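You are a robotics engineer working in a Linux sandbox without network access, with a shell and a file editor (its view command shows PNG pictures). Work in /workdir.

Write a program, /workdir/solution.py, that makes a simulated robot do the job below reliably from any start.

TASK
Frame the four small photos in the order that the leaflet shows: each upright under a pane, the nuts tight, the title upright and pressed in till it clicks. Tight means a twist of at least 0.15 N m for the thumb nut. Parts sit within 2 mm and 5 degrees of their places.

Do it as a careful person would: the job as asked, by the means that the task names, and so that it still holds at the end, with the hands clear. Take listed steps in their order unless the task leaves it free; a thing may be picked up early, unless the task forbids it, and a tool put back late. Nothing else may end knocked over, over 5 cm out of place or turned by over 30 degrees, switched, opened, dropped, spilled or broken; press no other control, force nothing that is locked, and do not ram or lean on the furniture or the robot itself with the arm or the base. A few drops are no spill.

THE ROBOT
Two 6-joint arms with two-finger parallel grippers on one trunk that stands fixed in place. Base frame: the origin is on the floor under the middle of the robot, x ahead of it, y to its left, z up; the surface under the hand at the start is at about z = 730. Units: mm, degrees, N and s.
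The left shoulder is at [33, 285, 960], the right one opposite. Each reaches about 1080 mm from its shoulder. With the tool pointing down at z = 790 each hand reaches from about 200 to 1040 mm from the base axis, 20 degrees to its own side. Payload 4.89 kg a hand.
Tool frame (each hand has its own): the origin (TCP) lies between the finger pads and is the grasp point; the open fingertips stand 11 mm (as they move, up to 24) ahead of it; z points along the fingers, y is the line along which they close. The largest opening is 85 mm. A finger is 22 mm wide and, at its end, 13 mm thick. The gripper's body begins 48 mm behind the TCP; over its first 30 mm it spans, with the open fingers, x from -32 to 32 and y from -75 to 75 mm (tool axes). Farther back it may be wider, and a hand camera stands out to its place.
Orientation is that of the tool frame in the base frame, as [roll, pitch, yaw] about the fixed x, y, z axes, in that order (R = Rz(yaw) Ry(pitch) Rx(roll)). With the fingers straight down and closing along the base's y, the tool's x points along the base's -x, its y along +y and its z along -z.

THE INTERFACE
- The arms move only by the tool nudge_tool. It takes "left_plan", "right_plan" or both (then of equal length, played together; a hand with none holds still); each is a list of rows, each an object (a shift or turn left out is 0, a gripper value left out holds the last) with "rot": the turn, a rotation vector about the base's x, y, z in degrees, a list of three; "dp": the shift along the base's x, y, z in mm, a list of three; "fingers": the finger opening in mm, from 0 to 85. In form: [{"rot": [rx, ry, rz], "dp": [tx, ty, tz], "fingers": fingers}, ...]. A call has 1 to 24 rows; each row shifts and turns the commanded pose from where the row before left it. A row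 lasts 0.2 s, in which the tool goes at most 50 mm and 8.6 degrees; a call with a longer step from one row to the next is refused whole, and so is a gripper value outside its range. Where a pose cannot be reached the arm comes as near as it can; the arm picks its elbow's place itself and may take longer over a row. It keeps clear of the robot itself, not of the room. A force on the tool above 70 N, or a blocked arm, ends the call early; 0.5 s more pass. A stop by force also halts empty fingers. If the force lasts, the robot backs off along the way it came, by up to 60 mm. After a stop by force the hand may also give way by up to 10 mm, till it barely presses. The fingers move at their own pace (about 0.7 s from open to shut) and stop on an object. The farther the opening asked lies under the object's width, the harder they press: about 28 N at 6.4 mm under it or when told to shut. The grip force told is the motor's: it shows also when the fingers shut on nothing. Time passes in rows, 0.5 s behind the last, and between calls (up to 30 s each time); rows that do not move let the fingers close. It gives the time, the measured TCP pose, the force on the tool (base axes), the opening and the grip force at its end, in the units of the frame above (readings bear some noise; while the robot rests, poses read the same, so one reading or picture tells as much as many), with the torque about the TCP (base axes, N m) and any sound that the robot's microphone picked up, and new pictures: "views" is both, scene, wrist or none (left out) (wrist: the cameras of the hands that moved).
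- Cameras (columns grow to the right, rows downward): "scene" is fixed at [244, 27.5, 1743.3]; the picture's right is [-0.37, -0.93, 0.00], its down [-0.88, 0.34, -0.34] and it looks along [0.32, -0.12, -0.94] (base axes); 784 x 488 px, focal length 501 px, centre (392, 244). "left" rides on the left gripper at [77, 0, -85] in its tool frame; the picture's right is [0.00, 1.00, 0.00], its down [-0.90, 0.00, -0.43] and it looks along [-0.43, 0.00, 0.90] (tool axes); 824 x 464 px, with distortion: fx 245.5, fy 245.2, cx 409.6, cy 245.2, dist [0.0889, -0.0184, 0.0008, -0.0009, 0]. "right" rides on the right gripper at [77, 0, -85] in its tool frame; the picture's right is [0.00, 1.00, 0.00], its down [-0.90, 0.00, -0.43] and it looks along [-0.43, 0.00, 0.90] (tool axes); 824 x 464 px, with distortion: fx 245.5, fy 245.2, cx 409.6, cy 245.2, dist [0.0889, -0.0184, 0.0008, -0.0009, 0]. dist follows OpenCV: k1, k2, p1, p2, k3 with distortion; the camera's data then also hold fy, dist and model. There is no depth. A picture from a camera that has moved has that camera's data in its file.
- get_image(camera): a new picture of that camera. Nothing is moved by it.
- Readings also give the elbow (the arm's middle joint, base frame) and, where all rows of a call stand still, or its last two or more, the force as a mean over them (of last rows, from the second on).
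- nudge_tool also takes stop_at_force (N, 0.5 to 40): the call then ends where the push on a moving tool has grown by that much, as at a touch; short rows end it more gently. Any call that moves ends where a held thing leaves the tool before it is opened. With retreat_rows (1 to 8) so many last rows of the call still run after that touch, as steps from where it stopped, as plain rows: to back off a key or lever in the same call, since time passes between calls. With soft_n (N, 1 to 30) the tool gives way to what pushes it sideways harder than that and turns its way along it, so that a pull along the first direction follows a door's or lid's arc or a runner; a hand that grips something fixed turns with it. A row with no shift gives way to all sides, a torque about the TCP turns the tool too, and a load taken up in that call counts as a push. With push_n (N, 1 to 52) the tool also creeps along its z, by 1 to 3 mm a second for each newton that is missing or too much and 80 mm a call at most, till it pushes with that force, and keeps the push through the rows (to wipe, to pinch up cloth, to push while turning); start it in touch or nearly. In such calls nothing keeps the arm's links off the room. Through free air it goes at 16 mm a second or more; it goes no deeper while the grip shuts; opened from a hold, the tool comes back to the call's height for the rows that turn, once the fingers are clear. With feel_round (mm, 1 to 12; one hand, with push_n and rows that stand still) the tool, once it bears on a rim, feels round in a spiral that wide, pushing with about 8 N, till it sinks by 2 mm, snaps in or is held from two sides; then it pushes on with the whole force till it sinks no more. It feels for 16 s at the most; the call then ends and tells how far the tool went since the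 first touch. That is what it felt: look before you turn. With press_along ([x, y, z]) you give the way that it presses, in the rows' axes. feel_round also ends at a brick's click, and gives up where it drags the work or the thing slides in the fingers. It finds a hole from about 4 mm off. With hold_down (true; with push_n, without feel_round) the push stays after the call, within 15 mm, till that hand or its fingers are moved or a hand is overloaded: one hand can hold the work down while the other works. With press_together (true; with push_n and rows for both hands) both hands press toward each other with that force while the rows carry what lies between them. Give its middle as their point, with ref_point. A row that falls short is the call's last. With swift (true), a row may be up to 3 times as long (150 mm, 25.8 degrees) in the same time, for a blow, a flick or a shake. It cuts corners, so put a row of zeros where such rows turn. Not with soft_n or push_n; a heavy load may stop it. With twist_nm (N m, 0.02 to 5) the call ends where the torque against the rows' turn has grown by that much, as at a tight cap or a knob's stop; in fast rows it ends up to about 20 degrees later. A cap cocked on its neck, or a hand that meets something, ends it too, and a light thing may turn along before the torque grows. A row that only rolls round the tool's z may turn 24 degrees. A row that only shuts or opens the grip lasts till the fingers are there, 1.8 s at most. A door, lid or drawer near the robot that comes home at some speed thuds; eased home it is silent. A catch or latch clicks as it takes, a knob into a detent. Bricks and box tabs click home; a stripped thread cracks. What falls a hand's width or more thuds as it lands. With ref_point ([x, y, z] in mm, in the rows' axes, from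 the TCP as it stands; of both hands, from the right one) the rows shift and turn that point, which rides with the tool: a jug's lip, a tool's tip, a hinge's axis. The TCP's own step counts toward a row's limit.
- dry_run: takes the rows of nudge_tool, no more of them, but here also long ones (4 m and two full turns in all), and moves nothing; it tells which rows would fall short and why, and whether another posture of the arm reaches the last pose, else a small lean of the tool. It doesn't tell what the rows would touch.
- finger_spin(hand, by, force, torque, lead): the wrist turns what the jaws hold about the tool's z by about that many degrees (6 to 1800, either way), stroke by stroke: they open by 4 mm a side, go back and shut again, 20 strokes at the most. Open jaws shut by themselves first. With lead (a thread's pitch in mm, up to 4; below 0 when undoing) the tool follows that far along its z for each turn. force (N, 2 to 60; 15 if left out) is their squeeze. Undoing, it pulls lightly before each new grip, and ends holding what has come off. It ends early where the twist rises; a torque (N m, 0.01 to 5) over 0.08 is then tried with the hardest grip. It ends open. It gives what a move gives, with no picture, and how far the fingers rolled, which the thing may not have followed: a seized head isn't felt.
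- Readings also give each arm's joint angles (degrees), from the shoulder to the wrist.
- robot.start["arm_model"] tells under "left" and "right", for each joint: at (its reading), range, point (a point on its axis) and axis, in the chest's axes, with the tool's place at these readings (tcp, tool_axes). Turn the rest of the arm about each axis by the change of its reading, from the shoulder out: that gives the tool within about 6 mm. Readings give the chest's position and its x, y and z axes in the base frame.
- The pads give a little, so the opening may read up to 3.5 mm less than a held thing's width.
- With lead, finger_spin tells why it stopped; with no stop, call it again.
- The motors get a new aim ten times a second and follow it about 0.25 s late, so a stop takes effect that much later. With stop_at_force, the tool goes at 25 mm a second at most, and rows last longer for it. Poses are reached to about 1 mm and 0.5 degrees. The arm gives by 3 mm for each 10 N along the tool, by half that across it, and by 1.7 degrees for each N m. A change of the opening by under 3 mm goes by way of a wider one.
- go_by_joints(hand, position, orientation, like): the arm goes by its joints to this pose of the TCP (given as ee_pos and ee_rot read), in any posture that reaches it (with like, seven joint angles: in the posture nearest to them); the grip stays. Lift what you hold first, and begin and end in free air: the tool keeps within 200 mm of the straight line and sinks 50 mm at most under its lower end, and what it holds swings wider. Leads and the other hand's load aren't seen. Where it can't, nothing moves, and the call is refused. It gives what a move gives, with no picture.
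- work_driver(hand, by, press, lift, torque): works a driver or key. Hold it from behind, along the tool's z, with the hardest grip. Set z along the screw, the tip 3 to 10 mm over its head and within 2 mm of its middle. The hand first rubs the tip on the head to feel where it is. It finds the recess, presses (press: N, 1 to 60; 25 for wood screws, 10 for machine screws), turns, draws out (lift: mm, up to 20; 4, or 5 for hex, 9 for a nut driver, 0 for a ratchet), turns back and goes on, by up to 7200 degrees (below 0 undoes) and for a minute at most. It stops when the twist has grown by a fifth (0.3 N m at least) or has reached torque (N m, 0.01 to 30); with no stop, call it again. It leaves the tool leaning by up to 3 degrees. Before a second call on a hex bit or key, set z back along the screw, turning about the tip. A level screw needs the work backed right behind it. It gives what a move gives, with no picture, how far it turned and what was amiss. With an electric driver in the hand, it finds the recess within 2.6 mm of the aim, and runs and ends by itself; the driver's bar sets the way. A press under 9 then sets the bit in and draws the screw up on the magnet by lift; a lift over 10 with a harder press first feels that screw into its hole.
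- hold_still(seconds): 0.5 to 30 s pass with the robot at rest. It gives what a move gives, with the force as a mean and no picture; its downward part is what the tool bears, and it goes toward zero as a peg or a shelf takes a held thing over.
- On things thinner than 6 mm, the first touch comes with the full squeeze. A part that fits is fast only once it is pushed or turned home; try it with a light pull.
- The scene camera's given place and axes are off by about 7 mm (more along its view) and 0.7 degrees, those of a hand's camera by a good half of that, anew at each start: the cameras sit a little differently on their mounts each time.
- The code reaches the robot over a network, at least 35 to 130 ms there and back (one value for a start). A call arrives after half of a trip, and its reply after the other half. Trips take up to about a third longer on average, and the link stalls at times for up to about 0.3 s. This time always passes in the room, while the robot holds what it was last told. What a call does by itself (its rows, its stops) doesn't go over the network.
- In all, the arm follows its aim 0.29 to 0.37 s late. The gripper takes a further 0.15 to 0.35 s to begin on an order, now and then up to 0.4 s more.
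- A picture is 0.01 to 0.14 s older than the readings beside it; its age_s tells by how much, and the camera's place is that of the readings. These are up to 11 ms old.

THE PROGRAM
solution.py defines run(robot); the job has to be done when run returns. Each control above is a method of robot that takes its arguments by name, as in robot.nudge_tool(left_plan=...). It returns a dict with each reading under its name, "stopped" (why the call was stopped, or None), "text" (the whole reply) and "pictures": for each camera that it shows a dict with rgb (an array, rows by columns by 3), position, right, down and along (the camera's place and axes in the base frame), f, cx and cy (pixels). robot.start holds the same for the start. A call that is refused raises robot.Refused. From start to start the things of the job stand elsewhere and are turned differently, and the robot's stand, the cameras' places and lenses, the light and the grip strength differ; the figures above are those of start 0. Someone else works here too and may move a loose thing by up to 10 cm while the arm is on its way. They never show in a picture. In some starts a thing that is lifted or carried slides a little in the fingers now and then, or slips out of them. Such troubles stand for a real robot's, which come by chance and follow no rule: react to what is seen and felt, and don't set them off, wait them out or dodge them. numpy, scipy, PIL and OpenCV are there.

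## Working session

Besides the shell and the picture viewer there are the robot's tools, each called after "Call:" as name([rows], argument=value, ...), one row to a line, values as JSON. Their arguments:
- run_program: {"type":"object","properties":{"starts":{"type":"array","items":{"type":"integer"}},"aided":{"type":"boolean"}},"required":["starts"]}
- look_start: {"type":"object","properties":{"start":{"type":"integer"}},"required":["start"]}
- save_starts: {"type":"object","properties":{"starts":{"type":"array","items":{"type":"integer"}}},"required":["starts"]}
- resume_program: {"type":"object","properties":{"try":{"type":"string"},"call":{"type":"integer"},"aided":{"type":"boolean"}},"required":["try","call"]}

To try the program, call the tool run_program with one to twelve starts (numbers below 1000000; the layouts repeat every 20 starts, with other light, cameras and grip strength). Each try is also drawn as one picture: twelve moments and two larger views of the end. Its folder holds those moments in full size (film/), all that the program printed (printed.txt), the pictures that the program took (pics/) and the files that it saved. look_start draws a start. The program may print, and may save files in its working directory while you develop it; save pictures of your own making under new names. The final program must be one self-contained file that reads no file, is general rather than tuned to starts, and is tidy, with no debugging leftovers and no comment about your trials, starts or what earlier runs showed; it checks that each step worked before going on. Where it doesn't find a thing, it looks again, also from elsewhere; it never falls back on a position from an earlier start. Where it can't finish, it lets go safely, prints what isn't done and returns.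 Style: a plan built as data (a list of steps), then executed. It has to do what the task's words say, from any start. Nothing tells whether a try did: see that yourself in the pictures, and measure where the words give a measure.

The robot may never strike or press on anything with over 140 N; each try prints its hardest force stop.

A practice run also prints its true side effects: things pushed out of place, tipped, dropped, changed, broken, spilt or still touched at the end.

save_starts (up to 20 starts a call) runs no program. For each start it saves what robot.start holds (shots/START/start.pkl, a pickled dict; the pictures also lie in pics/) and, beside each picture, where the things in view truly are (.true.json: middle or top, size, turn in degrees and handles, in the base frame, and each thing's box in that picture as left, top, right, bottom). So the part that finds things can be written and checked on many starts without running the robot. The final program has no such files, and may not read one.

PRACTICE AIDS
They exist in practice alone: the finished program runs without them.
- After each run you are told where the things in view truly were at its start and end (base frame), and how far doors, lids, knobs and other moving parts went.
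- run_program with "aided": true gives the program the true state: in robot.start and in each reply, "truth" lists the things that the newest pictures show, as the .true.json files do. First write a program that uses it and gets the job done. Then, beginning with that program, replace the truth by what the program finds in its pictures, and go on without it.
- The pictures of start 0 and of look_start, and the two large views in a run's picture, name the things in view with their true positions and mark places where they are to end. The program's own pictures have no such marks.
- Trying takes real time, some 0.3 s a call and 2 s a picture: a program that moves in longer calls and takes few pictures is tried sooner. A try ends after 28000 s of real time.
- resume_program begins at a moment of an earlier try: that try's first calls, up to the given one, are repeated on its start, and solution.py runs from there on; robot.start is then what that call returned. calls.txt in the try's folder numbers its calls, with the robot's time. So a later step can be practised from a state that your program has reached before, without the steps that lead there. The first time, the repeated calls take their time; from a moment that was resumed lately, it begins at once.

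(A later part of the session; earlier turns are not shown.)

Call:
run_program(starts=[200,201,202,203,205,212,218,207,219,213,210,216])

```text
start 200: the program ran to its end; ended at 1663 s after 569 calls; force stops 0; side effects: none; picture: runs/025_start200/film.png
truly, at the start (base frame, mm): pocketed back board middle [707.0, -50.0, 757.0], turned -90.0 degrees; small poppy photo middle [625.0, 285.0, 751.0], turned -86.0 degrees; acrylic pane middle [515.0, -385.0, 751.0], turned -93.0 degrees; small beach photo middle [515.0, 190.0, 751.0], turned -89.0 degrees; acrylic pane middle [515.0, -290.0, 751.0], turned -91.0 degrees; small autumn photo middle [625.0, 190.0, 751.0], turned -92.0 degrees; acrylic pane middle [625.0, -385.0, 751.0], turned -89.0 degrees; small snow photo middle [515.0, 285.0, 751.0], turned -95.0 degrees; acrylic pane middle [625.0, -290.0, 751.0], turned -87.0 degrees; four-window front middle [530.0, -50.0, 754.0], turned -90.0 degrees; thumb nut middle [697.0, 156.0, 744.0], turned -71.0 degrees; thumb nut middle [637.0, 359.0, 739.0], turned -11.0 degrees; thumb nut middle [799.0, 173.0, 744.0], turned 41.0 degrees; thumb nut middle [699.0, 251.0, 744.0], turned 45.0 degrees; title plate middle [725.0, -264.0, 745.0], turned -122.0 degrees; seasons frame parts board middle [625.0, -50.0, 739.0], turned -90.0 degrees
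truly, at the end (base frame, mm): pocketed back board middle [706.0, -47.0, 757.0], turned -90.0 degrees; small poppy photo middle [714.0, 61.0, 751.0], turned -90.0 degrees; acrylic pane middle [714.0, 61.0, 755.0], turned -90.0 degrees; small beach photo middle [713.0, -11.0, 751.0], turned -90.0 degrees; acrylic pane middle [712.0, -154.0, 755.0], turned -90.0 degrees; small autumn photo middle [713.0, -83.0, 751.0], turned -90.0 degrees; acrylic pane middle [713.0, -10.0, 755.0], turned -90.0 degrees; small snow photo middle [712.0, -154.0, 751.0], turned -90.0 degrees; acrylic pane middle [713.0, -82.0, 755.0], turned -90.0 degrees; four-window front middle [706.0, -46.0, 762.0], turned -90.0 degrees; thumb nut middle [760.0, 101.0, 772.0], turned -93.0 degrees; thumb nut middle [758.0, -195.0, 772.0], turned -126.0 degrees; thumb nut middle [654.0, 102.0, 772.0], turned -169.0 degrees; thumb nut middle [652.0, -194.0, 772.0], turned 28.0 degrees; title plate middle [660.0, -46.0, 768.0], turned -90.0 degrees; round foot middle [720.0, -545.0, 739.0], turned -90.0 degrees
spring photo: the spring photo does not go in
nut 3: the nut 3 is not in the fingers
nut 3: the nut 3 slides over the thread, so it is upside down

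start 201: the program ran to its end; ended at 1503 s after 459 calls; force stops 0; side effects: none; picture: runs/025_start201/film.png
truly, at the start (base frame, mm): pocketed back board middle [704.0, 42.0, 757.0], turned -91.0 degrees; small poppy photo middle [626.0, 378.0, 751.0], turned -87.0 degrees; acrylic pane middle [508.0, -290.0, 751.0], turned -94.0 degrees; small beach photo middle [515.0, 284.0, 751.0], turned -90.0 degrees; acrylic pane middle [509.0, -195.0, 751.0], turned -92.0 degrees; small autumn photo middle [625.0, 283.0, 751.0], turned -93.0 degrees; acrylic pane middle [618.0, -292.0, 751.0], turned -90.0 degrees; small snow photo middle [516.0, 379.0, 751.0], turned -96.0 degrees; acrylic pane middle [619.0, -197.0, 751.0], turned -88.0 degrees; four-window front middle [527.0, 44.0, 754.0], turned -91.0 degrees; thumb nut middle [806.0, 323.0, 740.0], turned 47.0 degrees; thumb nut middle [722.0, 316.0, 744.0], turned -30.0 degrees; thumb nut middle [770.0, 422.0, 744.0], turned -154.0 degrees; thumb nut middle [788.0, 243.0, 744.0], turned 167.0 degrees; title plate middle [795.0, -269.0, 745.0], turned -50.0 degrees; seasons frame parts board middle [622.0, 43.0, 739.0], turned -91.0 degrees
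truly, at the end (base frame, mm): pocketed back board middle [711.0, 48.0, 757.0], turned -92.0 degrees; small poppy photo middle [721.0, 156.0, 751.0], turned -92.0 degrees; acrylic pane middle [719.0, 84.0, 755.0], turned -92.0 degrees; small beach photo middle [719.0, 84.0, 751.0], turned -92.0 degrees; acrylic pane middle [714.0, -60.0, 755.0], turned -92.0 degrees; small autumn photo middle [717.0, 12.0, 751.0], turned -92.0 degrees; acrylic pane middle [717.0, 12.0, 755.0], turned -92.0 degrees; small snow photo middle [714.0, -60.0, 751.0], turned -92.0 degrees; acrylic pane middle [721.0, 156.0, 755.0], turned -92.0 degrees; four-window front middle [711.0, 49.0, 762.0], turned -92.0 degrees; thumb nut middle [758.0, -101.0, 772.0], turned 16.0 degrees; thumb nut middle [652.0, -98.0, 772.0], turned -50.0 degrees; thumb nut middle [663.0, 198.0, 772.0], turned -177.0 degrees; thumb nut middle [769.0, 194.0, 772.0], turned 144.0 degrees; title plate middle [665.0, 51.0, 768.0], turned -92.0 degrees; finial collar middle [720.0, -525.0, 735.0], turned -90.0 degrees

start 202: the program ran to its end; ended at 1623 s after 497 calls; force stops 0; side effects: none; picture: runs/025_start202/film.png
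truly, at the start (base frame, mm): pocketed back board middle [807.0, 100.0, 757.0], turned -90.0 degrees; small poppy photo middle [725.0, 435.0, 751.0], turned -86.0 degrees; acrylic pane middle [615.0, -235.0, 751.0], turned -93.0 degrees; small beach photo middle [615.0, 340.0, 751.0], turned -89.0 degrees; acrylic pane middle [615.0, -140.0, 751.0], turned -91.0 degrees; small autumn photo middle [725.0, 340.0, 751.0], turned -92.0 degrees; acrylic pane middle [725.0, -235.0, 751.0], turned -89.0 degrees; small snow photo middle [615.0, 435.0, 751.0], turned -95.0 degrees; acrylic pane middle [725.0, -140.0, 751.0], turned -87.0 degrees; four-window front middle [630.0, 100.0, 754.0], turned -90.0 degrees; thumb nut middle [562.0, 494.0, 744.0], turned -58.0 degrees; thumb nut middle [821.0, 365.0, 744.0], turned -66.0 degrees; thumb nut middle [543.0, 426.0, 740.0], turned 138.0 degrees; thumb nut middle [794.0, 508.0, 740.0], turned -154.0 degrees; title plate middle [884.0, -132.0, 745.0], turned 130.0 degrees; seasons frame parts board middle [725.0, 100.0, 739.0], turned -90.0 degrees
truly, at the end (base frame, mm): pocketed back board middle [806.0, 92.0, 757.0], turned -91.0 degrees; small poppy photo middle [814.0, 200.0, 751.0], turned -91.0 degrees; acrylic pane middle [812.0, 56.0, 755.0], turned -91.0 degrees; small beach photo middle [813.0, 128.0, 751.0], turned -91.0 degrees; acrylic pane middle [813.0, 128.0, 755.0], turned -91.0 degrees; small autumn photo middle [812.0, 56.0, 751.0], turned -91.0 degrees; acrylic pane middle [811.0, -16.0, 755.0], turned -91.0 degrees; small snow photo middle [811.0, -16.0, 751.0], turned -91.0 degrees; acrylic pane middle [814.0, 200.0, 755.0], turned -91.0 degrees; four-window front middle [806.0, 92.0, 762.0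], turned -91.0 degrees; thumb nut middle [751.0, -55.0, 772.0], turned -70.0 degrees; thumb nut middle [860.0, 239.0, 772.0], turned -86.0 degrees; thumb nut middle [857.0, -56.0, 772.0], turned 174.0 degrees; thumb nut middle [755.0, 241.0, 772.0], turned 104.0 degrees; title plate middle [760.0, 93.0, 768.0], turned -91.0 degrees
nut 4: stopped in row 4 (left hand): the held thing left the tool; the commanded pose is now the measured one

start 203: the program ran to its end; ended at 1531 s after 472 calls; force stops 0; side effects: none; picture: runs/025_start203/film.png
truly, at the start (base frame, mm): pocketed back board middle [769.0, -9.0, 757.0], turned -88.0 degrees; small poppy photo middle [657.0, 341.0, 751.0], turned -86.0 degrees; acrylic pane middle [550.0, -329.0, 751.0], turned -93.0 degrees; small beach photo middle [547.0, 246.0, 751.0], turned -89.0 degrees; acrylic pane middle [549.0, -234.0, 751.0], turned -91.0 degrees; small autumn photo middle [657.0, 246.0, 751.0], turned -92.0 degrees; acrylic pane middle [660.0, -329.0, 751.0], turned -89.0 degrees; small snow photo middle [547.0, 341.0, 751.0], turned -95.0 degrees; acrylic pane middle [659.0, -234.0, 751.0], turned -87.0 degrees; four-window front middle [563.0, 6.0, 754.0], turned -90.0 degrees; thumb nut middle [637.0, 413.0, 740.0], turned -135.0 degrees; thumb nut middle [770.0, 215.0, 744.0], turned -40.0 degrees; thumb nut middle [746.0, 284.0, 744.0], turned -103.0 degrees; thumb nut middle [532.0, 404.0, 744.0], turned 125.0 degrees; title plate middle [748.0, -349.0, 745.0], turned 71.0 degrees; seasons frame parts board middle [658.0, 6.0, 739.0], turned -90.0 degrees
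truly, at the end (base frame, mm): pocketed back board middle [770.0, -24.0, 757.0], turned -89.0 degrees; small poppy photo middle [777.0, 85.0, 751.0], turned -89.0 degrees; acrylic pane middle [777.0, 13.0, 755.0], turned -89.0 degrees; small beach photo middle [777.0, 13.0, 751.0], turned -90.0 degrees; acrylic pane middle [779.0, -132.0, 755.0], turned -89.0 degrees; small autumn photo middle [778.0, -59.0, 751.0], turned -89.0 degrees; acrylic pane middle [778.0, -59.0, 755.0], turned -89.0 degrees; small snow photo middle [779.0, -131.0, 751.0], turned -89.0 degrees; acrylic pane middle [777.0, 85.0, 755.0], turned -89.0 degrees; four-window front middle [770.0, -24.0, 762.0], turned -90.0 degrees; thumb nut middle [825.0, -171.0, 772.0], turned 124.0 degrees; thumb nut middle [719.0, -172.0, 772.0], turned -50.0 degrees; thumb nut middle [716.0, 124.0, 772.0], turned -126.0 degrees; thumb nut middle [822.0, 125.0, 772.0], turned 103.0 degrees; title plate middle [724.0, -24.0, 768.0], turned -90.0 degrees; finial collar middle [770.0, -525.0, 735.0], turned -90.0 degrees
pane 1: the pane 1 is not in the fingers

start 205: the program ran to its end; ended at 1791 s after 601 calls; force stops 0; side effects: none; picture: runs/025_start205/film.png
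truly, at the start (base frame, mm): pocketed back board middle [893.0, -94.0, 757.0], turned 90.0 degrees; small poppy photo middle [775.0, 335.0, 751.0], turned -86.0 degrees; acrylic pane middle [665.0, -335.0, 751.0], turned -93.0 degrees; small beach photo middle [665.0, 240.0, 751.0], turned -89.0 degrees; acrylic pane middle [665.0, -240.0, 751.0], turned -91.0 degrees; small autumn photo middle [775.0, 240.0, 751.0], turned -92.0 degrees; acrylic pane middle [775.0, -335.0, 751.0], turned -89.0 degrees; small snow photo middle [665.0, 335.0, 751.0], turned -95.0 degrees; acrylic pane middle [775.0, -240.0, 751.0], turned -87.0 degrees; four-window front middle [680.0, 0.0, 754.0], turned -90.0 degrees; thumb nut middle [875.0, 410.0, 739.0], turned -7.0 degrees; thumb nut middle [846.0, 97.0, 744.0], turned 138.0 degrees; thumb nut middle [921.0, 408.0, 740.0], turned -3.0 degrees; thumb nut middle [975.0, 250.0, 735.0], turned 162.0 degrees; title plate middle [913.0, -359.0, 745.0], turned 153.0 degrees; seasons frame parts board middle [775.0, 0.0, 739.0], turned -90.0 degrees
truly, at the end (base frame, mm): pocketed back board middle [857.0, -116.0, 757.0], turned 105.0 degrees; small poppy photo middle [878.0, -222.0, 751.0], turned 105.0 degrees; acrylic pane middle [878.0, -222.0, 755.0], turned -75.0 degrees; small beach photo middle [860.0, -152.0, 751.0], turned 105.0 degrees; acrylic pane middle [823.0, -13.0, 755.0], turned -75.0 degrees; small autumn photo middle [841.0, -83.0, 751.0], turned 105.0 degrees; acrylic pane middle [841.0, -83.0, 755.0], turned -75.0 degrees; small snow photo middle [823.0, -13.0, 751.0], turned 105.0 degrees; acrylic pane middle [860.0, -152.0, 755.0], turned -75.0 degrees; four-window front middle [858.0, -116.0, 762.0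], turned 105.0 degrees; thumb nut middle [768.0, 14.0, 772.0], turned 57.0 degrees; thumb nut middle [844.0, -272.0, 772.0], turned 118.0 degrees; thumb nut middle [946.0, -245.0, 772.0], turned -115.0 degrees; thumb nut middle [871.0, 41.0, 772.0], turned 129.0 degrees; title plate middle [903.0, -104.0, 768.0], turned 105.0 degrees
spring photo: the arm fell short

start 212: the program ran to its end; ended at 1647 s after 511 calls; force stops 0; side effects: none; picture: runs/025_start212/film.png
truly, at the start (base frame, mm): pocketed back board middle [705.0, -15.0, 757.0], turned -90.0 degrees; small poppy photo middle [622.0, 320.0, 751.0], turned -86.0 degrees; acrylic pane middle [514.0, -350.0, 751.0], turned -93.0 degrees; small beach photo middle [512.0, 225.0, 751.0], turned -89.0 degrees; acrylic pane middle [514.0, -255.0, 751.0], turned -91.0 degrees; small autumn photo middle [622.0, 225.0, 751.0], turned -92.0 degrees; acrylic pane middle [624.0, -350.0, 751.0], turned -89.0 degrees; small snow photo middle [512.0, 320.0, 751.0], turned -95.0 degrees; acrylic pane middle [624.0, -255.0, 751.0], turned -87.0 degrees; four-window front middle [528.0, -15.0, 754.0], turned -90.0 degrees; thumb nut middle [754.0, 341.0, 744.0], turned 65.0 degrees; thumb nut middle [805.0, -69.0, 740.0], turned -173.0 degrees; thumb nut middle [606.0, 392.0, 740.0], turned -170.0 degrees; thumb nut middle [436.0, 332.0, 741.0], turned 86.0 degrees; title plate middle [785.0, -298.0, 745.0], turned -61.0 degrees; seasons frame parts board middle [623.0, -15.0, 739.0], turned -90.0 degrees
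truly, at the end (base frame, mm): pocketed back board middle [702.0, -14.0, 757.0], turned -90.0 degrees; small poppy photo middle [709.0, 94.0, 751.0], turned -90.0 degrees; acrylic pane middle [709.0, 23.0, 755.0], turned -90.0 degrees; small beach photo middle [709.0, 22.0, 751.0], turned -90.0 degrees; acrylic pane middle [708.0, -121.0, 755.0], turned -90.0 degrees; small autumn photo middle [709.0, -50.0, 751.0], turned -90.0 degrees; acrylic pane middle [708.0, -49.0, 755.0], turned -90.0 degrees; small snow photo middle [708.0, -122.0, 751.0], turned -90.0 degrees; acrylic pane middle [709.0, 95.0, 755.0], turned -90.0 degrees; four-window front middle [702.0, -13.0, 762.0], turned -90.0 degrees; thumb nut middle [755.0, 134.0, 772.0], turned 45.0 degrees; thumb nut middle [648.0, -161.0, 772.0], turned -7.0 degrees; thumb nut middle [649.0, 135.0, 772.0], turned -73.0 degrees; thumb nut middle [754.0, -162.0, 772.0], turned 143.0 degrees; title plate middle [656.0, -13.0, 768.0], turned -90.0 degrees; round foot middle [720.0, -495.0, 739.0], turned -90.0 degrees

start 218: the program ran to its end; ended at 2088 s after 569 calls; force stops 0; side effects: none; picture: runs/025_start218/film.png
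truly, at the start (base frame, mm): pocketed back board middle [809.0, -10.0, 757.0], turned -89.0 degrees; small poppy photo middle [719.0, 323.0, 751.0], turned -85.0 degrees; acrylic pane middle [625.0, -349.0, 751.0], turned -92.0 degrees; small beach photo middle [611.0, 225.0, 751.0], turned -88.0 degrees; acrylic pane middle [622.0, -254.0, 751.0], turned -90.0 degrees; small autumn photo middle [721.0, 228.0, 751.0], turned -91.0 degrees; acrylic pane middle [735.0, -347.0, 751.0], turned -88.0 degrees; small snow photo middle [609.0, 320.0, 751.0], turned -94.0 degrees; acrylic pane middle [732.0, -252.0, 751.0], turned -86.0 degrees; four-window front middle [632.0, -14.0, 754.0], turned -89.0 degrees; thumb nut middle [809.0, 365.0, 744.0], turned -176.0 degrees; thumb nut middle [904.0, 165.0, 740.0], turned -143.0 degrees; thumb nut middle [788.0, 289.0, 744.0], turned 27.0 degrees; thumb nut middle [910.0, 121.0, 741.0], turned -92.0 degrees; title plate middle [835.0, -218.0, 745.0], turned -11.0 degrees; seasons frame parts board middle [727.0, -12.0, 739.0], turned -89.0 degrees
truly, at the end (base frame, mm): pocketed back board middle [809.0, -19.0, 757.0], turned -89.0 degrees; small poppy photo middle [813.0, 90.0, 751.0], turned -89.0 degrees; acrylic pane middle [815.0, 17.0, 755.0], turned -89.0 degrees; small beach photo middle [815.0, 17.0, 751.0], turned -89.0 degrees; acrylic pane middle [816.0, -55.0, 755.0], turned -89.0 degrees; small autumn photo middle [816.0, -55.0, 751.0], turned -89.0 degrees; acrylic pane middle [818.0, -127.0, 755.0], turned -89.0 degrees; small snow photo middle [818.0, -127.0, 751.0], turned -89.0 degrees; acrylic pane middle [813.0, 90.0, 755.0], turned -89.0 degrees; four-window front middle [808.0, -19.0,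 762.0], turned -89.0 degrees; thumb nut middle [859.0, 130.0, 772.0], turned 166.0 degrees; thumb nut middle [864.0, -166.0, 772.0], turned -167.0 degrees; thumb nut middle [758.0, -168.0, 772.0], turned 5.0 degrees; thumb nut middle [753.0, 128.0, 772.0], turned -94.0 degrees; title plate middle [762.0, -20.0, 768.0], turned -89.0 degrees
nut 2: the nut 2 is not tight
nut 3: the nut 3 slides over the thread, so it is upside down

start 207: the program ran to its end; ended at 1548 s after 470 calls; force stops 0; side effects: none; picture: runs/025_start207/film.png
truly, at the start (base frame, mm): pocketed back board middle [794.0, 136.0, 757.0], turned 92.0 degrees; small poppy photo middle [675.0, 435.0, 751.0], turned -86.0 degrees; acrylic pane middle [565.0, -235.0, 751.0], turned -93.0 degrees; small beach photo middle [565.0, 340.0, 751.0], turned -89.0 degrees; acrylic pane middle [565.0, -140.0, 751.0], turned -91.0 degrees; small autumn photo middle [675.0, 340.0, 751.0], turned -92.0 degrees; acrylic pane middle [675.0, -235.0, 751.0], turned -89.0 degrees; small snow photo middle [565.0, 435.0, 751.0], turned -95.0 degrees; acrylic pane middle [675.0, -140.0, 751.0], turned -87.0 degrees; four-window front middle [580.0, 100.0, 754.0], turned -90.0 degrees; thumb nut middle [835.0, 386.0, 744.0], turned -45.0 degrees; thumb nut middle [744.0, 343.0, 744.0], turned -73.0 degrees; thumb nut middle [802.0, 325.0, 744.0], turned 177.0 degrees; thumb nut middle [850.0, 509.0, 739.0], turned 6.0 degrees; title plate middle [816.0, -125.0, 745.0], turned -48.0 degrees; seasons frame parts board middle [675.0, 100.0, 739.0], turned -90.0 degrees
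truly, at the end (base frame, mm): pocketed back board middle [800.0, 133.0, 757.0], turned 94.0 degrees; small poppy photo middle [802.0, 25.0, 751.0], turned 94.0 degrees; acrylic pane middle [801.0, 25.0, 755.0], turned -86.0 degrees; small beach photo middle [796.0, 97.0, 751.0], turned 94.0 degrees; acrylic pane middle [791.0, 169.0, 755.0], turned -86.0 degrees; small autumn photo middle [791.0, 169.0, 751.0], turned 94.0 degrees; acrylic pane middle [786.0, 240.0, 755.0], turned -86.0 degrees; small snow photo middle [786.0, 240.0, 751.0], turned 94.0 degrees; acrylic pane middle [796.0, 97.0, 755.0], turned -86.0 degrees; four-window front middle [801.0, 134.0, 762.0], turned 94.0 degrees; thumb nut middle [864.0, -10.0, 772.0], turned 118.0 degrees; thumb nut middle [759.0, -18.0, 772.0], turned -86.0 degrees; thumb nut middle [842.0, 285.0, 772.0], turned 101.0 degrees; thumb nut middle [736.0, 277.0, 772.0], turned -95.0 degrees; title plate middle [847.0, 138.0, 768.0], turned 94.0 degrees; ball bead middle [770.0, -565.0, 744.0], turned -90.0 degrees
summer photo: stopped in row 24 (left hand): the held thing left the tool; the commanded pose is now the measured one

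start 219: the program ran to its end; ended at 1463 s after 466 calls; force stops 0; side effects: none; picture: runs/025_start219/film.png
truly, at the start (base frame, mm): pocketed back board middle [841.0, -125.0, 757.0], turned -91.0 degrees; small poppy photo middle [765.0, 211.0, 751.0], turned -87.0 degrees; acrylic pane middle [643.0, -457.0, 751.0], turned -94.0 degrees; small beach photo middle [653.0, 118.0, 751.0], turned -90.0 degrees; acrylic pane middle [645.0, -362.0, 751.0], turned -92.0 degrees; small autumn photo middle [763.0, 116.0, 751.0], turned -93.0 degrees; acrylic pane middle [753.0, -459.0, 751.0], turned -90.0 degrees; small snow photo middle [655.0, 213.0, 751.0], turned -96.0 degrees; acrylic pane middle [755.0, -364.0, 751.0], turned -88.0 degrees; four-window front middle [664.0, -122.0, 754.0], turned -91.0 degrees; thumb nut middle [916.0, 109.0, 744.0], turned 73.0 degrees; thumb nut middle [916.0, 184.0, 744.0], turned 81.0 degrees; thumb nut middle [758.0, 267.0, 744.0], turned 130.0 degrees; thumb nut middle [872.0, 126.0, 744.0], turned 101.0 degrees; title plate middle [916.0, -453.0, 745.0], turned 79.0 degrees; seasons frame parts board middle [759.0, -124.0, 739.0], turned -91.0 degrees
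truly, at the end (base frame, mm): pocketed back board middle [839.0, -122.0, 757.0], turned -82.0 degrees; small poppy photo middle [830.0, -14.0, 751.0], turned -82.0 degrees; acrylic pane middle [861.0, -228.0, 755.0], turned -82.0 degrees; small beach photo middle [841.0, -85.0, 751.0], turned -82.0 degrees; acrylic pane middle [840.0, -85.0, 755.0], turned -82.0 degrees; small autumn photo middle [851.0, -157.0, 751.0], turned -82.0 degrees; acrylic pane middle [851.0, -157.0, 755.0], turned -82.0 degrees; small snow photo middle [861.0, -228.0, 751.0], turned -82.0 degrees; acrylic pane middle [830.0, -14.0, 755.0], turned -82.0 degrees; four-window front middle [838.0, -122.0, 762.0], turned -82.0 degrees; thumb nut middle [807.0, -276.0, 772.0], turned 55.0 degrees; thumb nut middle [765.0, 17.0, 772.0], turned 56.0 degrees; thumb nut middle [870.0, 32.0, 772.0], turned 106.0 degrees; thumb nut middle [912.0, -261.0, 772.0], turned 77.0 degrees; title plate middle [793.0, -129.0, 768.0], turned -82.0 degrees

start 213: the program ran to its end; ended at 1431 s after 448 calls; force stops 0; side effects: none; picture: runs/025_start213/film.png
truly, at the start (base frame, mm): pocketed back board middle [700.0, -19.0, 757.0], turned -89.0 degrees; small poppy photo middle [610.0, 313.0, 751.0], turned -85.0 degrees; acrylic pane middle [516.0, -359.0, 751.0], turned -92.0 degrees; small beach photo middle [502.0, 216.0, 751.0], turned -88.0 degrees; acrylic pane middle [514.0, -264.0, 751.0], turned -90.0 degrees; small autumn photo middle [612.0, 218.0, 751.0], turned -91.0 degrees; acrylic pane middle [626.0, -356.0, 751.0], turned -88.0 degrees; small snow photo middle [500.0, 311.0, 751.0], turned -94.0 degrees; acrylic pane middle [624.0, -261.0,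 751.0], turned -86.0 degrees; four-window front middle [523.0, -24.0, 754.0], turned -89.0 degrees; thumb nut middle [794.0, 136.0, 741.0], turned 113.0 degrees; thumb nut middle [750.0, 275.0, 744.0], turned -82.0 degrees; thumb nut middle [651.0, 372.0, 744.0], turned 9.0 degrees; thumb nut middle [534.0, 372.0, 744.0], turned 120.0 degrees; title plate middle [772.0, -270.0, 745.0], turned 142.0 degrees; round foot middle [720.0, -495.0, 739.0], turned -90.0 degrees
truly, at the end (base frame, mm): pocketed back board middle [700.0, -15.0, 757.0], turned -90.0 degrees; small poppy photo middle [707.0, 93.0, 751.0], turned -90.0 degrees; acrylic pane middle [707.0, 93.0, 755.0], turned -90.0 degrees; small beach photo middle [707.0, 21.0, 751.0], turned -90.0 degrees; acrylic pane middle [707.0, -51.0, 755.0], turned -90.0 degrees; small autumn photo middle [707.0, -51.0, 751.0], turned -90.0 degrees; acrylic pane middle [707.0, 21.0, 755.0], turned -90.0 degrees; small snow photo middle [707.0, -123.0, 751.0], turned -90.0 degrees; acrylic pane middle [707.0, -123.0, 755.0], turned -90.0 degrees; four-window front middle [699.0, -14.0, 762.0], turned -90.0 degrees; thumb nut middle [753.0, -163.0, 772.0], turned 102.0 degrees; thumb nut middle [647.0, -163.0, 772.0], turned -100.0 degrees; thumb nut middle [647.0, 133.0, 772.0], turned -12.0 degrees; thumb nut middle [753.0, 133.0, 772.0], turned 105.0 degrees; title plate middle [653.0, -14.0, 768.0], turned -90.0 degrees; round foot middle [720.0, -495.0, 739.0], turned -90.0 degrees

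start 210: the program ran to its end; ended at 2251 s after 771 calls; force stops 0; side effects: none; picture: runs/025_start210/film.png
truly, at the start (base frame, mm): pocketed back board middle [749.0, -41.0, 757.0], turned -90.0 degrees; small poppy photo middle [670.0, 294.0, 751.0], turned -86.0 degrees; acrylic pane middle [555.0, -375.0, 751.0], turned -93.0 degrees; small beach photo middle [559.0, 200.0, 751.0], turned -89.0 degrees; acrylic pane middle [556.0, -280.0, 751.0], turned -91.0 degrees; small autumn photo middle [669.0, 199.0, 751.0], turned -92.0 degrees; acrylic pane middle [665.0, -376.0, 751.0], turned -89.0 degrees; small snow photo middle [560.0, 295.0, 751.0], turned -95.0 degrees; acrylic pane middle [666.0, -281.0, 751.0], turned -87.0 degrees; four-window front middle [572.0, -40.0, 754.0], turned -90.0 degrees; thumb nut middle [852.0, 178.0, 740.0], turned -172.0 degrees; thumb nut middle [663.0, 358.0, 744.0], turned -161.0 degrees; thumb nut middle [748.0, 251.0, 744.0], turned 175.0 degrees; thumb nut middle [744.0, 205.0, 744.0], turned -54.0 degrees; title plate middle [826.0, -265.0, 745.0], turned -21.0 degrees; seasons frame parts board middle [667.0, -41.0, 739.0], turned -90.0 degrees
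truly, at the end (base frame, mm): pocketed back board middle [772.0, -35.0, 757.0], turned -88.0 degrees; small poppy photo middle [776.0, 73.0, 751.0], turned -88.0 degrees; acrylic pane middle [776.0, 73.0, 755.0], turned -88.0 degrees; small beach photo middle [778.0, 1.0, 751.0], turned -88.0 degrees; acrylic pane middle [782.0, -143.0, 755.0], turned -88.0 degrees; small autumn photo middle [780.0, -71.0, 751.0], turned -89.0 degrees; acrylic pane middle [778.0, 1.0, 755.0], turned -88.0 degrees; small snow photo middle [782.0, -143.0, 751.0], turned -88.0 degrees; acrylic pane middle [780.0, -71.0, 755.0], turned -88.0 degrees; four-window front middle [772.0, -36.0, 762.0], turned -88.0 degrees; thumb nut middle [829.0, -182.0, 772.0], turned 174.0 degrees; thumb nut middle [820.0, 114.0, 772.0], turned -177.0 degrees; thumb nut middle [714.0, 111.0, 772.0], turned 152.0 degrees; thumb nut middle [723.0, -185.0, 772.0], turned 105.0 degrees; title plate middle [726.0, -37.0, 768.0], turned -88.0 degrees; round foot middle [770.0, -495.0, 739.0], turned -90.0 degrees
pane 3: stopped in row 3 (right hand): the held thing left the tool; the commanded pose is now the measured one
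pane 4: stopped in row 8 (right hand): the held thing left the tool; the commanded pose is now the measured one
pane 4: the pane 4 could not be taken up
pane 4: the pane 4 could not be taken up
pane 4: the pane 4 is not in the fingers
nut 4: stopped in row 4 (right hand): the held thing left the tool; the commanded pose is now the measured one

start 216: the program ran to its end; ended at 1597 s after 467 calls; force stops 0; side effects: none; picture: runs/025_start216/film.png
truly, at the start (base frame, mm): pocketed back board middle [658.0, -15.0, 757.0], turned -89.0 degrees; small poppy photo middle [573.0, 319.0, 751.0], turned -85.0 degrees; acrylic pane middle [469.0, -352.0, 751.0], turned -92.0 degrees; small beach photo middle [464.0, 223.0, 751.0], turned -88.0 degrees; acrylic pane middle [469.0, -257.0, 751.0], turned -90.0 degrees; small autumn photo middle [574.0, 224.0, 751.0], turned -91.0 degrees; acrylic pane middle [579.0, -351.0, 751.0], turned -88.0 degrees; small snow photo middle [463.0, 318.0, 751.0], turned -94.0 degrees; acrylic pane middle [579.0, -256.0, 751.0], turned -86.0 degrees; four-window front middle [481.0, -17.0, 754.0], turned -89.0 degrees; thumb nut middle [698.0, 356.0, 744.0], turned -135.0 degrees; thumb nut middle [391.0, 282.0, 740.0], turned -33.0 degrees; thumb nut middle [454.0, 373.0, 744.0], turned 99.0 degrees; thumb nut middle [728.0, 253.0, 744.0], turned 149.0 degrees; title plate middle [745.0, -273.0, 745.0], turned 95.0 degrees; seasons frame parts board middle [576.0, -16.0, 739.0], turned -89.0 degrees
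truly, at the end (base frame, mm): pocketed back board middle [652.0, -12.0, 757.0], turned -89.0 degrees; small poppy photo middle [656.0, 96.0, 751.0], turned -88.0 degrees; acrylic pane middle [656.0, 97.0, 755.0], turned -89.0 degrees; small beach photo middle [658.0, 24.0, 751.0], turned -88.0 degrees; acrylic pane middle [660.0, -48.0, 755.0], turned -88.0 degrees; small autumn photo middle [660.0, -47.0, 751.0], turned -89.0 degrees; acrylic pane middle [659.0, 24.0, 755.0], turned -89.0 degrees; small snow photo middle [662.0, -119.0, 751.0], turned -89.0 degrees; acrylic pane middle [662.0, -119.0, 755.0], turned -89.0 degrees; four-window front middle [652.0, -11.0, 762.0], turned -88.0 degrees; thumb nut middle [595.0, 135.0, 772.0], turned -152.0 degrees; thumb nut middle [709.0, -158.0, 772.0], turned 5.0 degrees; thumb nut middle [701.0, 138.0, 772.0], turned 84.0 degrees; thumb nut middle [603.0, -161.0, 772.0], turned 137.0 degrees; title plate middle [606.0, -13.0, 768.0], turned -88.0 degrees; round foot middle [670.0, -495.0, 739.0], turned -90.0 degrees
```

```bash
cd /workdir; cmp solution.py runs/025_start200/solution.py && echo same; ls runs/025_start218; head -c 1500 runs/025_start218/calls.txt; echo; grep -n "finger_spin" runs/025_start218/calls.txt | cut -c1-260
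```

```text
same
calls.txt
film
film.png
pics
printed.txt
solution.py
1 1.1 s nudge_tool
2 3.9 s nudge_tool
3 6.2 s nudge_tool
4 6.3 s get_image
5 7.7 s nudge_tool
6 7.8 s get_image
7 12.7 s nudge_tool
8 12.8 s get_image
9 14.7 s nudge_tool
10 14.9 s get_image
11 17.6 s nudge_tool
12 17.7 s get_image
13 21.1 s nudge_tool
14 21.2 s get_image
15 24.6 s nudge_tool
16 24.7 s get_image
17 28.9 s nudge_tool
18 30.8 s nudge_tool
19 34.0 s nudge_tool
20 35.3 s nudge_tool
21 37.2 s nudge_tool
22 41.1 s nudge_tool
23 41.2 s get_image
24 42.3 s nudge_tool
25 46.0 s nudge_tool
26 49.1 s nudge_tool
27 49.2 s get_image
28 51.2 s nudge_tool
29 51.3 s get_image
30 54.0 s nudge_tool
31 54.2 s get_image
32 57.5 s nudge_tool
33 57.6 s get_image
34 61.0 s nudge_tool
35 61.1 s get_image
36 65.3 s nudge_tool
37 65.4 s get_image
38 97.0 s nudge_tool
39 97.1 s get_image
40 98.5 s nudge_tool
41 98.6 s get_image
42 100.5 s nudge_tool
43 104.8 s nudge_tool
44 107.6 s nudge_tool
45 107.7 s get_image
46 109.0 s nudge_tool
47 109.1 s get_image
48 110.6 s nudge_tool
49 112.1 s nudge_tool
50 114.2 s nudge_tool
51 116.2 s nudge_tool
52 117.5 s nudge_tool
53 119.0 s nudge_tool
54 120.3 s nudge_tool
55 122.6 s nudge_tool
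56 122.7 s get_image
57 124.0 s nudge_tool
58 126.8 s nudge_tool
59 129.7 s nudge_tool
60 131.3 s nudge_tool
61 132.9 s nudge_tool
62 134.0 s nudge_tool
63 134.1 s get_image
64 136.7 s nudge_tool
65 136.8 s get_image
66 138.2 s nudge_tool
67 138.3 s get_image
68 139.8 s nudge_tool
69 141.1 s nudge_tool
70 143.4 s nudge_tool
71 145.3 s nudge_tool
72 146.7 s nudge
294:294 604.9 s finger_spin
296:296 666.9 s finger_spin
298:298 738.8 s finger_spin
300:300 801.9 s finger_spin
332:332 922.5 s finger_spin
334:334 983.9 s finger_spin
336:336 1055.4 s finger_spin
338:338 1118.3 s finger_spin
369:369 1246.6 s finger_spin
371:371 1315.2 s finger_spin
373:373 1355.0 s finger_spin
478:478 1602.3 s finger_spin
480:480 1663.5 s finger_spin
482:482 1709.7 s finger_spin
530:530 1858.5 s finger_spin
532:532 1920.7 s finger_spin
534:534 1986.3 s finger_spin
536:536 2039.3 s finger_spin
```

View /workdir/runs/025_start210/film.png

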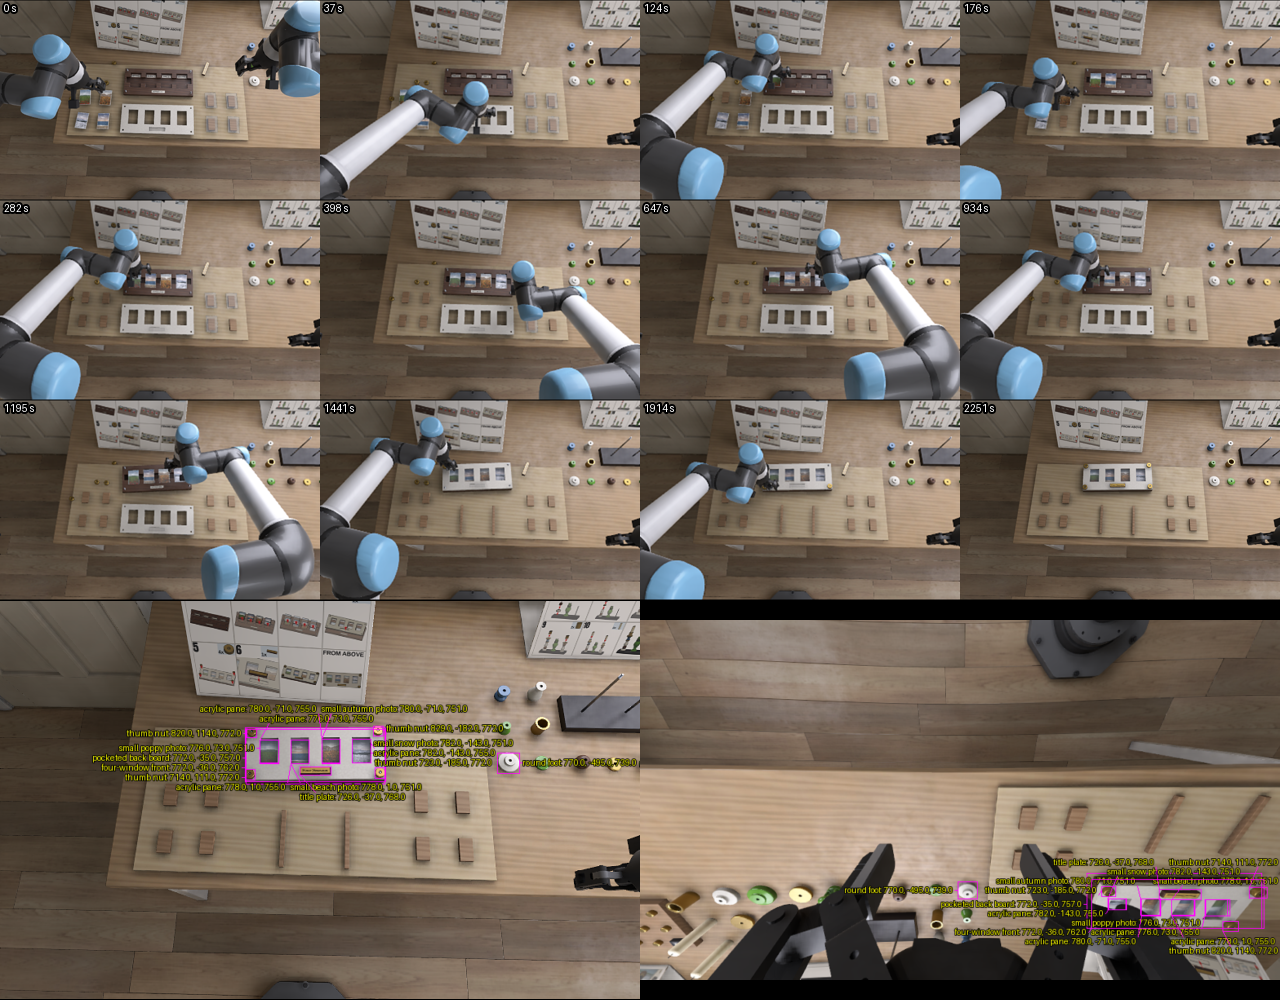

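```bash
cd /workdir/runs/025_start210; grep get_image calls.txt | awk '$2>390 && $2<1300 {printf "%s:%d ", $1, $2}'; echo; cat pics/$(ls pics | grep json | head -1) | head -c 600
```

```text
209:390 223:418 225:419 234:433 245:453 247:455 262:477 264:479 271:491 273:493 275:501 277:502 285:550 287:551 289:553 291:555 293:559 295:560 297:563 299:564 307:608 309:610 311:612 313:614 321:658 323:660 325:662 327:664 335:709 337:710 339:713 341:714 349:759 351:760 353:762 355:764 363:808 365:810 367:812 369:813 371:816 373:818 375:820 377:821 379:827 381:829 383:831 385:832 387:838 389:839 391:841 393:843 395:847 397:849 399:851 401:852 403:865 405:867 407:872 409:874 413:892 415:894 419:904 421:906 435:939 437:940 441:955 443:957 445:958 447:960 449:965 451:966 453:968 455:970 457:978 459:979 467:1027 469:1029 471:1031 473:1032 475:1037 477:1038 479:1041 481:1042 489:1088 491:1089 493:1091 495:1093 497:1097 499:1098 501:1101 503:1102 511:1149 513:1150 515:1154 517:1156 526:1172 528:1173 530:1175 532:1177 534:1182 536:1183 543:1197 545:1198 547:1201 549:1203 551:1205 553:1207 562:1221 569:1234 573:1244 575:1245 584:1261 
{"position": [543.3, 206.9, 1064.2], "right": [-0.0019, 1.0, 0.0], "down": [0.9025, 0.0017, 0.4307], "along": [0.4307, 0.0009, -0.9025], "f": 245.5, "cx": 409.6, "cy": 245.2, "fy": 245.2, "dist": [0.0889, -0.0184, 0.0008, -0.0009, 0], "model": "radial", "age_s": 0.127}
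```

```bash
cd /workdir/runs/025_start210; cat > /workdir/dev/pm.py <<'E'
import sys,glob,cv2,numpy as np
run=sys.argv[1]; ims=[]
for k in sys.argv[2:]:
    f=sorted(glob.glob(f'/workdir/runs/{run}/pics/{int(k):03d}_*.png'))[0]
    im=cv2.imread(f); im=cv2.resize(im,None,fx=0.75,fy=0.75,interpolation=cv2.INTER_AREA)
    cv2.putText(im,f.split('/')[-1],(5,18),0,0.6,(0,255,255),2); ims.append(im)
while len(ims)%2: ims.append(ims[0]*0)
cv2.imwrite('/tmp/v.png',np.vstack([np.hstack(ims[i:i+2]) for i in range(0,len(ims),2)]))
E
python /workdir/dev/pm.py 025_start210 271 277 287 291 437 553
```

```text
Traceback (most recent call last):
  File "/workdir/dev/pm.py", line 4, in <module>
    f=sorted(glob.glob(f'/workdir/runs/{run}/pics/{int(k):03d}_*.png'))[0]
      ~~~~~~~~~~~~~~~~~~~~~~~~~~~~~~~~~~~~~~~~~~~~~~~~~~~~~~~~~~~~~~~~~^^^
IndexError: list index out of range
```

View /tmp/v.png

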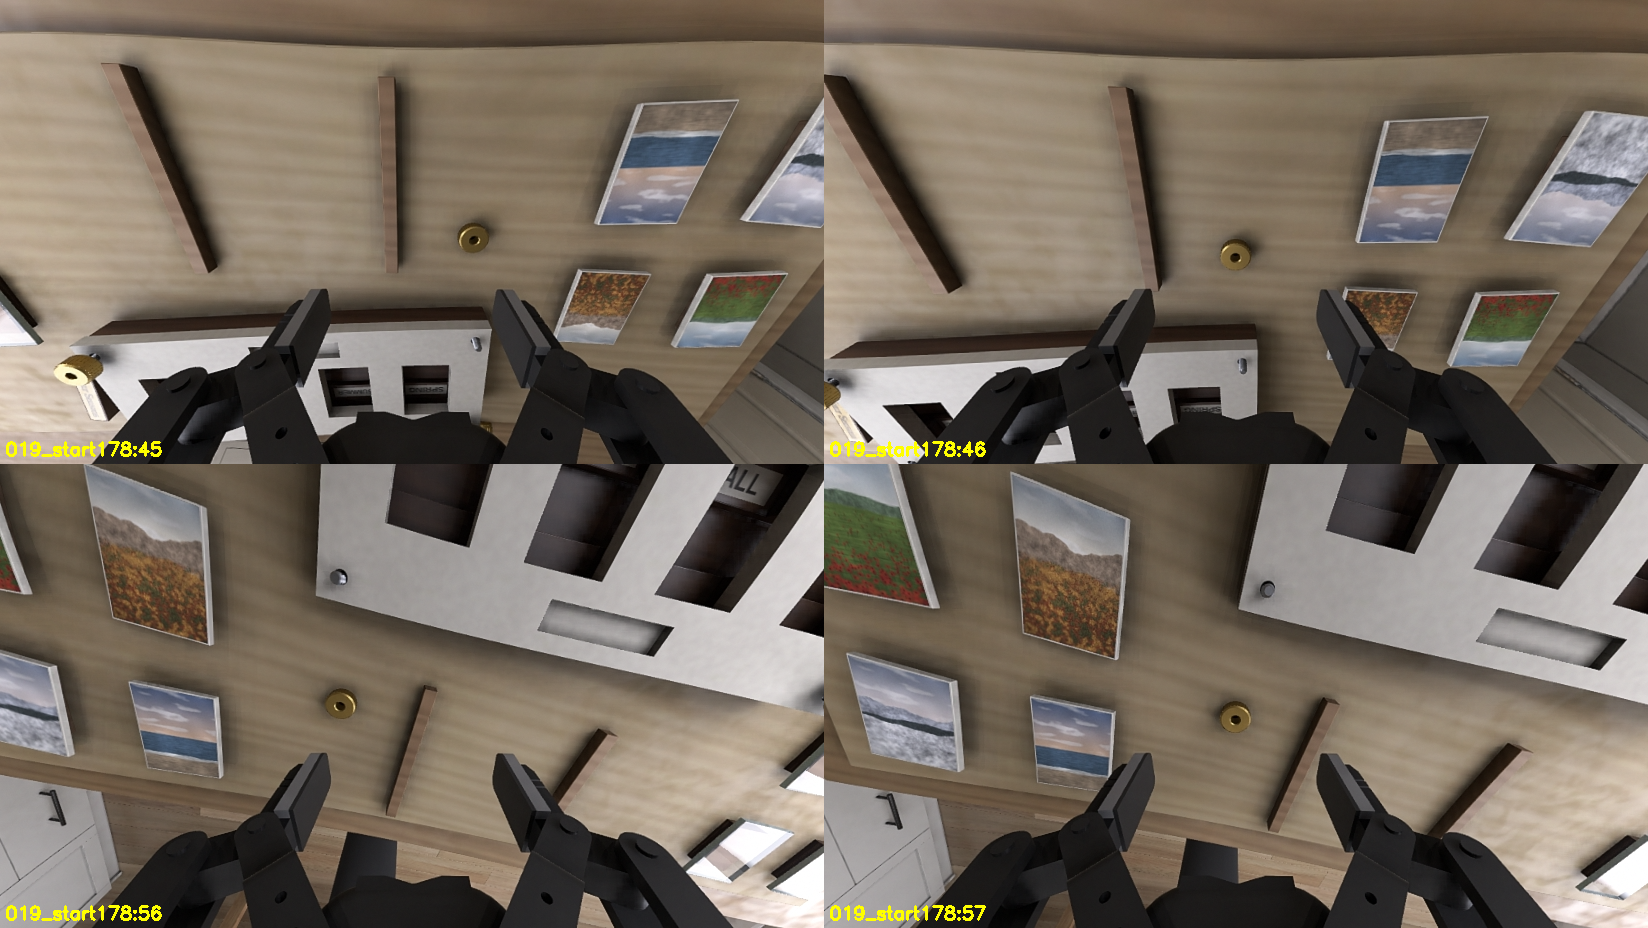

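```bash
cd /workdir/runs/025_start210; ls pics | grep png | tr '\n' ' ' | cut -c1-2600
```

```text
000_left.png 000_right.png 000_scene.png 005_left.png 007_left.png 010_left.png 012_left.png 014_left.png 017_left.png 020_left.png 029_left.png 034_right.png 036_right.png 039_right.png 041_right.png 044_right.png 046_right.png 049_right.png 051_right.png 056_left.png 058_left.png 069_left.png 078_left.png 080_left.png 083_left.png 093_left.png 102_left.png 104_left.png 106_left.png 116_left.png 123_left.png 126_left.png 128_left.png 138_left.png 146_left.png 151_right.png 153_right.png 171_right.png 189_right.png 191_right.png 203_right.png 216_right.png 219_right.png 231_right.png 234_right.png 236_right.png 238_right.png 240_right.png 242_right.png 257_right.png 260_right.png 269_right.png 281_right.png 283_right.png 299_right.png 301_right.png 308_right.png 311_right.png 313_right.png 315_right.png 324_right.png 326_right.png 328_right.png 330_right.png 332_right.png 334_right.png 337_right.png 339_right.png 348_right.png 350_right.png 352_right.png 354_right.png 363_right.png 365_right.png 367_right.png 369_right.png 378_right.png 380_right.png 382_right.png 384_right.png 393_right.png 395_right.png 397_right.png 399_right.png 408_right.png 410_right.png 412_right.png 414_right.png 416_right.png 418_right.png 420_right.png 422_right.png 424_right.png 426_right.png 428_right.png 430_right.png 432_right.png 435_right.png 437_right.png 439_right.png 441_right.png 443_right.png 445_right.png 447_right.png 449_right.png 451_right.png 453_right.png 455_right.png 460_left.png 462_left.png 466_right.png 468_right.png 483_left.png 485_left.png 489_right.png 491_right.png 493_right.png 495_right.png 497_right.png 499_right.png 501_right.png 503_right.png 505_right.png 507_right.png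 516_right.png 518_right.png 520_right.png 522_right.png 524_right.png 526_right.png 528_right.png 530_right.png 539_right.png 541_right.png 543_right.png 545_right.png 547_right.png 549_right.png 551_right.png 553_right.png 562_right.png 564_right.png 566_right.png 568_right.png 577_right.png 579_right.png 581_right.png 583_right.png 585_right.png 587_right.png 595_right.png 597_right.png 599_right.png 601_right.png 603_right.png 605_right.png 614_right.png 621_right.png 625_left.png 627_left.png 637_left.png 651_right.png 653_right.png 662_left.png 664_left.png 666_left.png 675_left.png 689_right.png 691_right.png 700_left.png 702_left.png 704_left.png 713_left.png 728_right.png 730_right.png 739_left.png 741_left.png 743_left.png 759_right.png 761_right.png 771_right.png 773_right.png 775_right.png 777_right.png 779_right.png 782_right.png 791_right.png 802_right.png 804_right.p
```

```bash
cat > /workdir/dev/pm.py <<'E'
import sys,glob,cv2,numpy as np,os
run=sys.argv[1]; ims=[]
if os.path.exists('/tmp/v.png'): os.remove('/tmp/v.png')
calls=[l.split() for l in open(f'/workdir/runs/{run}/calls.txt') if 'get_image' in l]
files=sorted([f for f in glob.glob(f'/workdir/runs/{run}/pics/*.png') if '/000_' not in f],key=lambda f:int(f.split('/')[-1].split('_')[0]))
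assert len(calls)==len(files),(len(calls),len(files))
for k in sys.argv[2:]:
    i=int(np.argmin([abs(float(c[1])-float(k)) for c in calls])); f=files[i]
    im=cv2.imread(f); im=cv2.resize(im,None,fx=0.8,fy=0.8,interpolation=cv2.INTER_AREA)
    cv2.putText(im,f.split('/')[-1]+' t='+calls[i][1],(5,18),0,0.6,(0,255,255),2); ims.append(im)
while len(ims)%2: ims.append(ims[0]*0)
cv2.imwrite('/tmp/v.png',np.vstack([np.hstack(ims[i:i+2]) for i in range(0,len(ims),2)]))
E
python /workdir/dev/pm.py 025_start210 491.5 503 552 556 940 1207 && ls -la /tmp/v.png
```

```text
-rw-r--r-- 1 agent agent 1727640 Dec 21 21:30 /tmp/v.png
```

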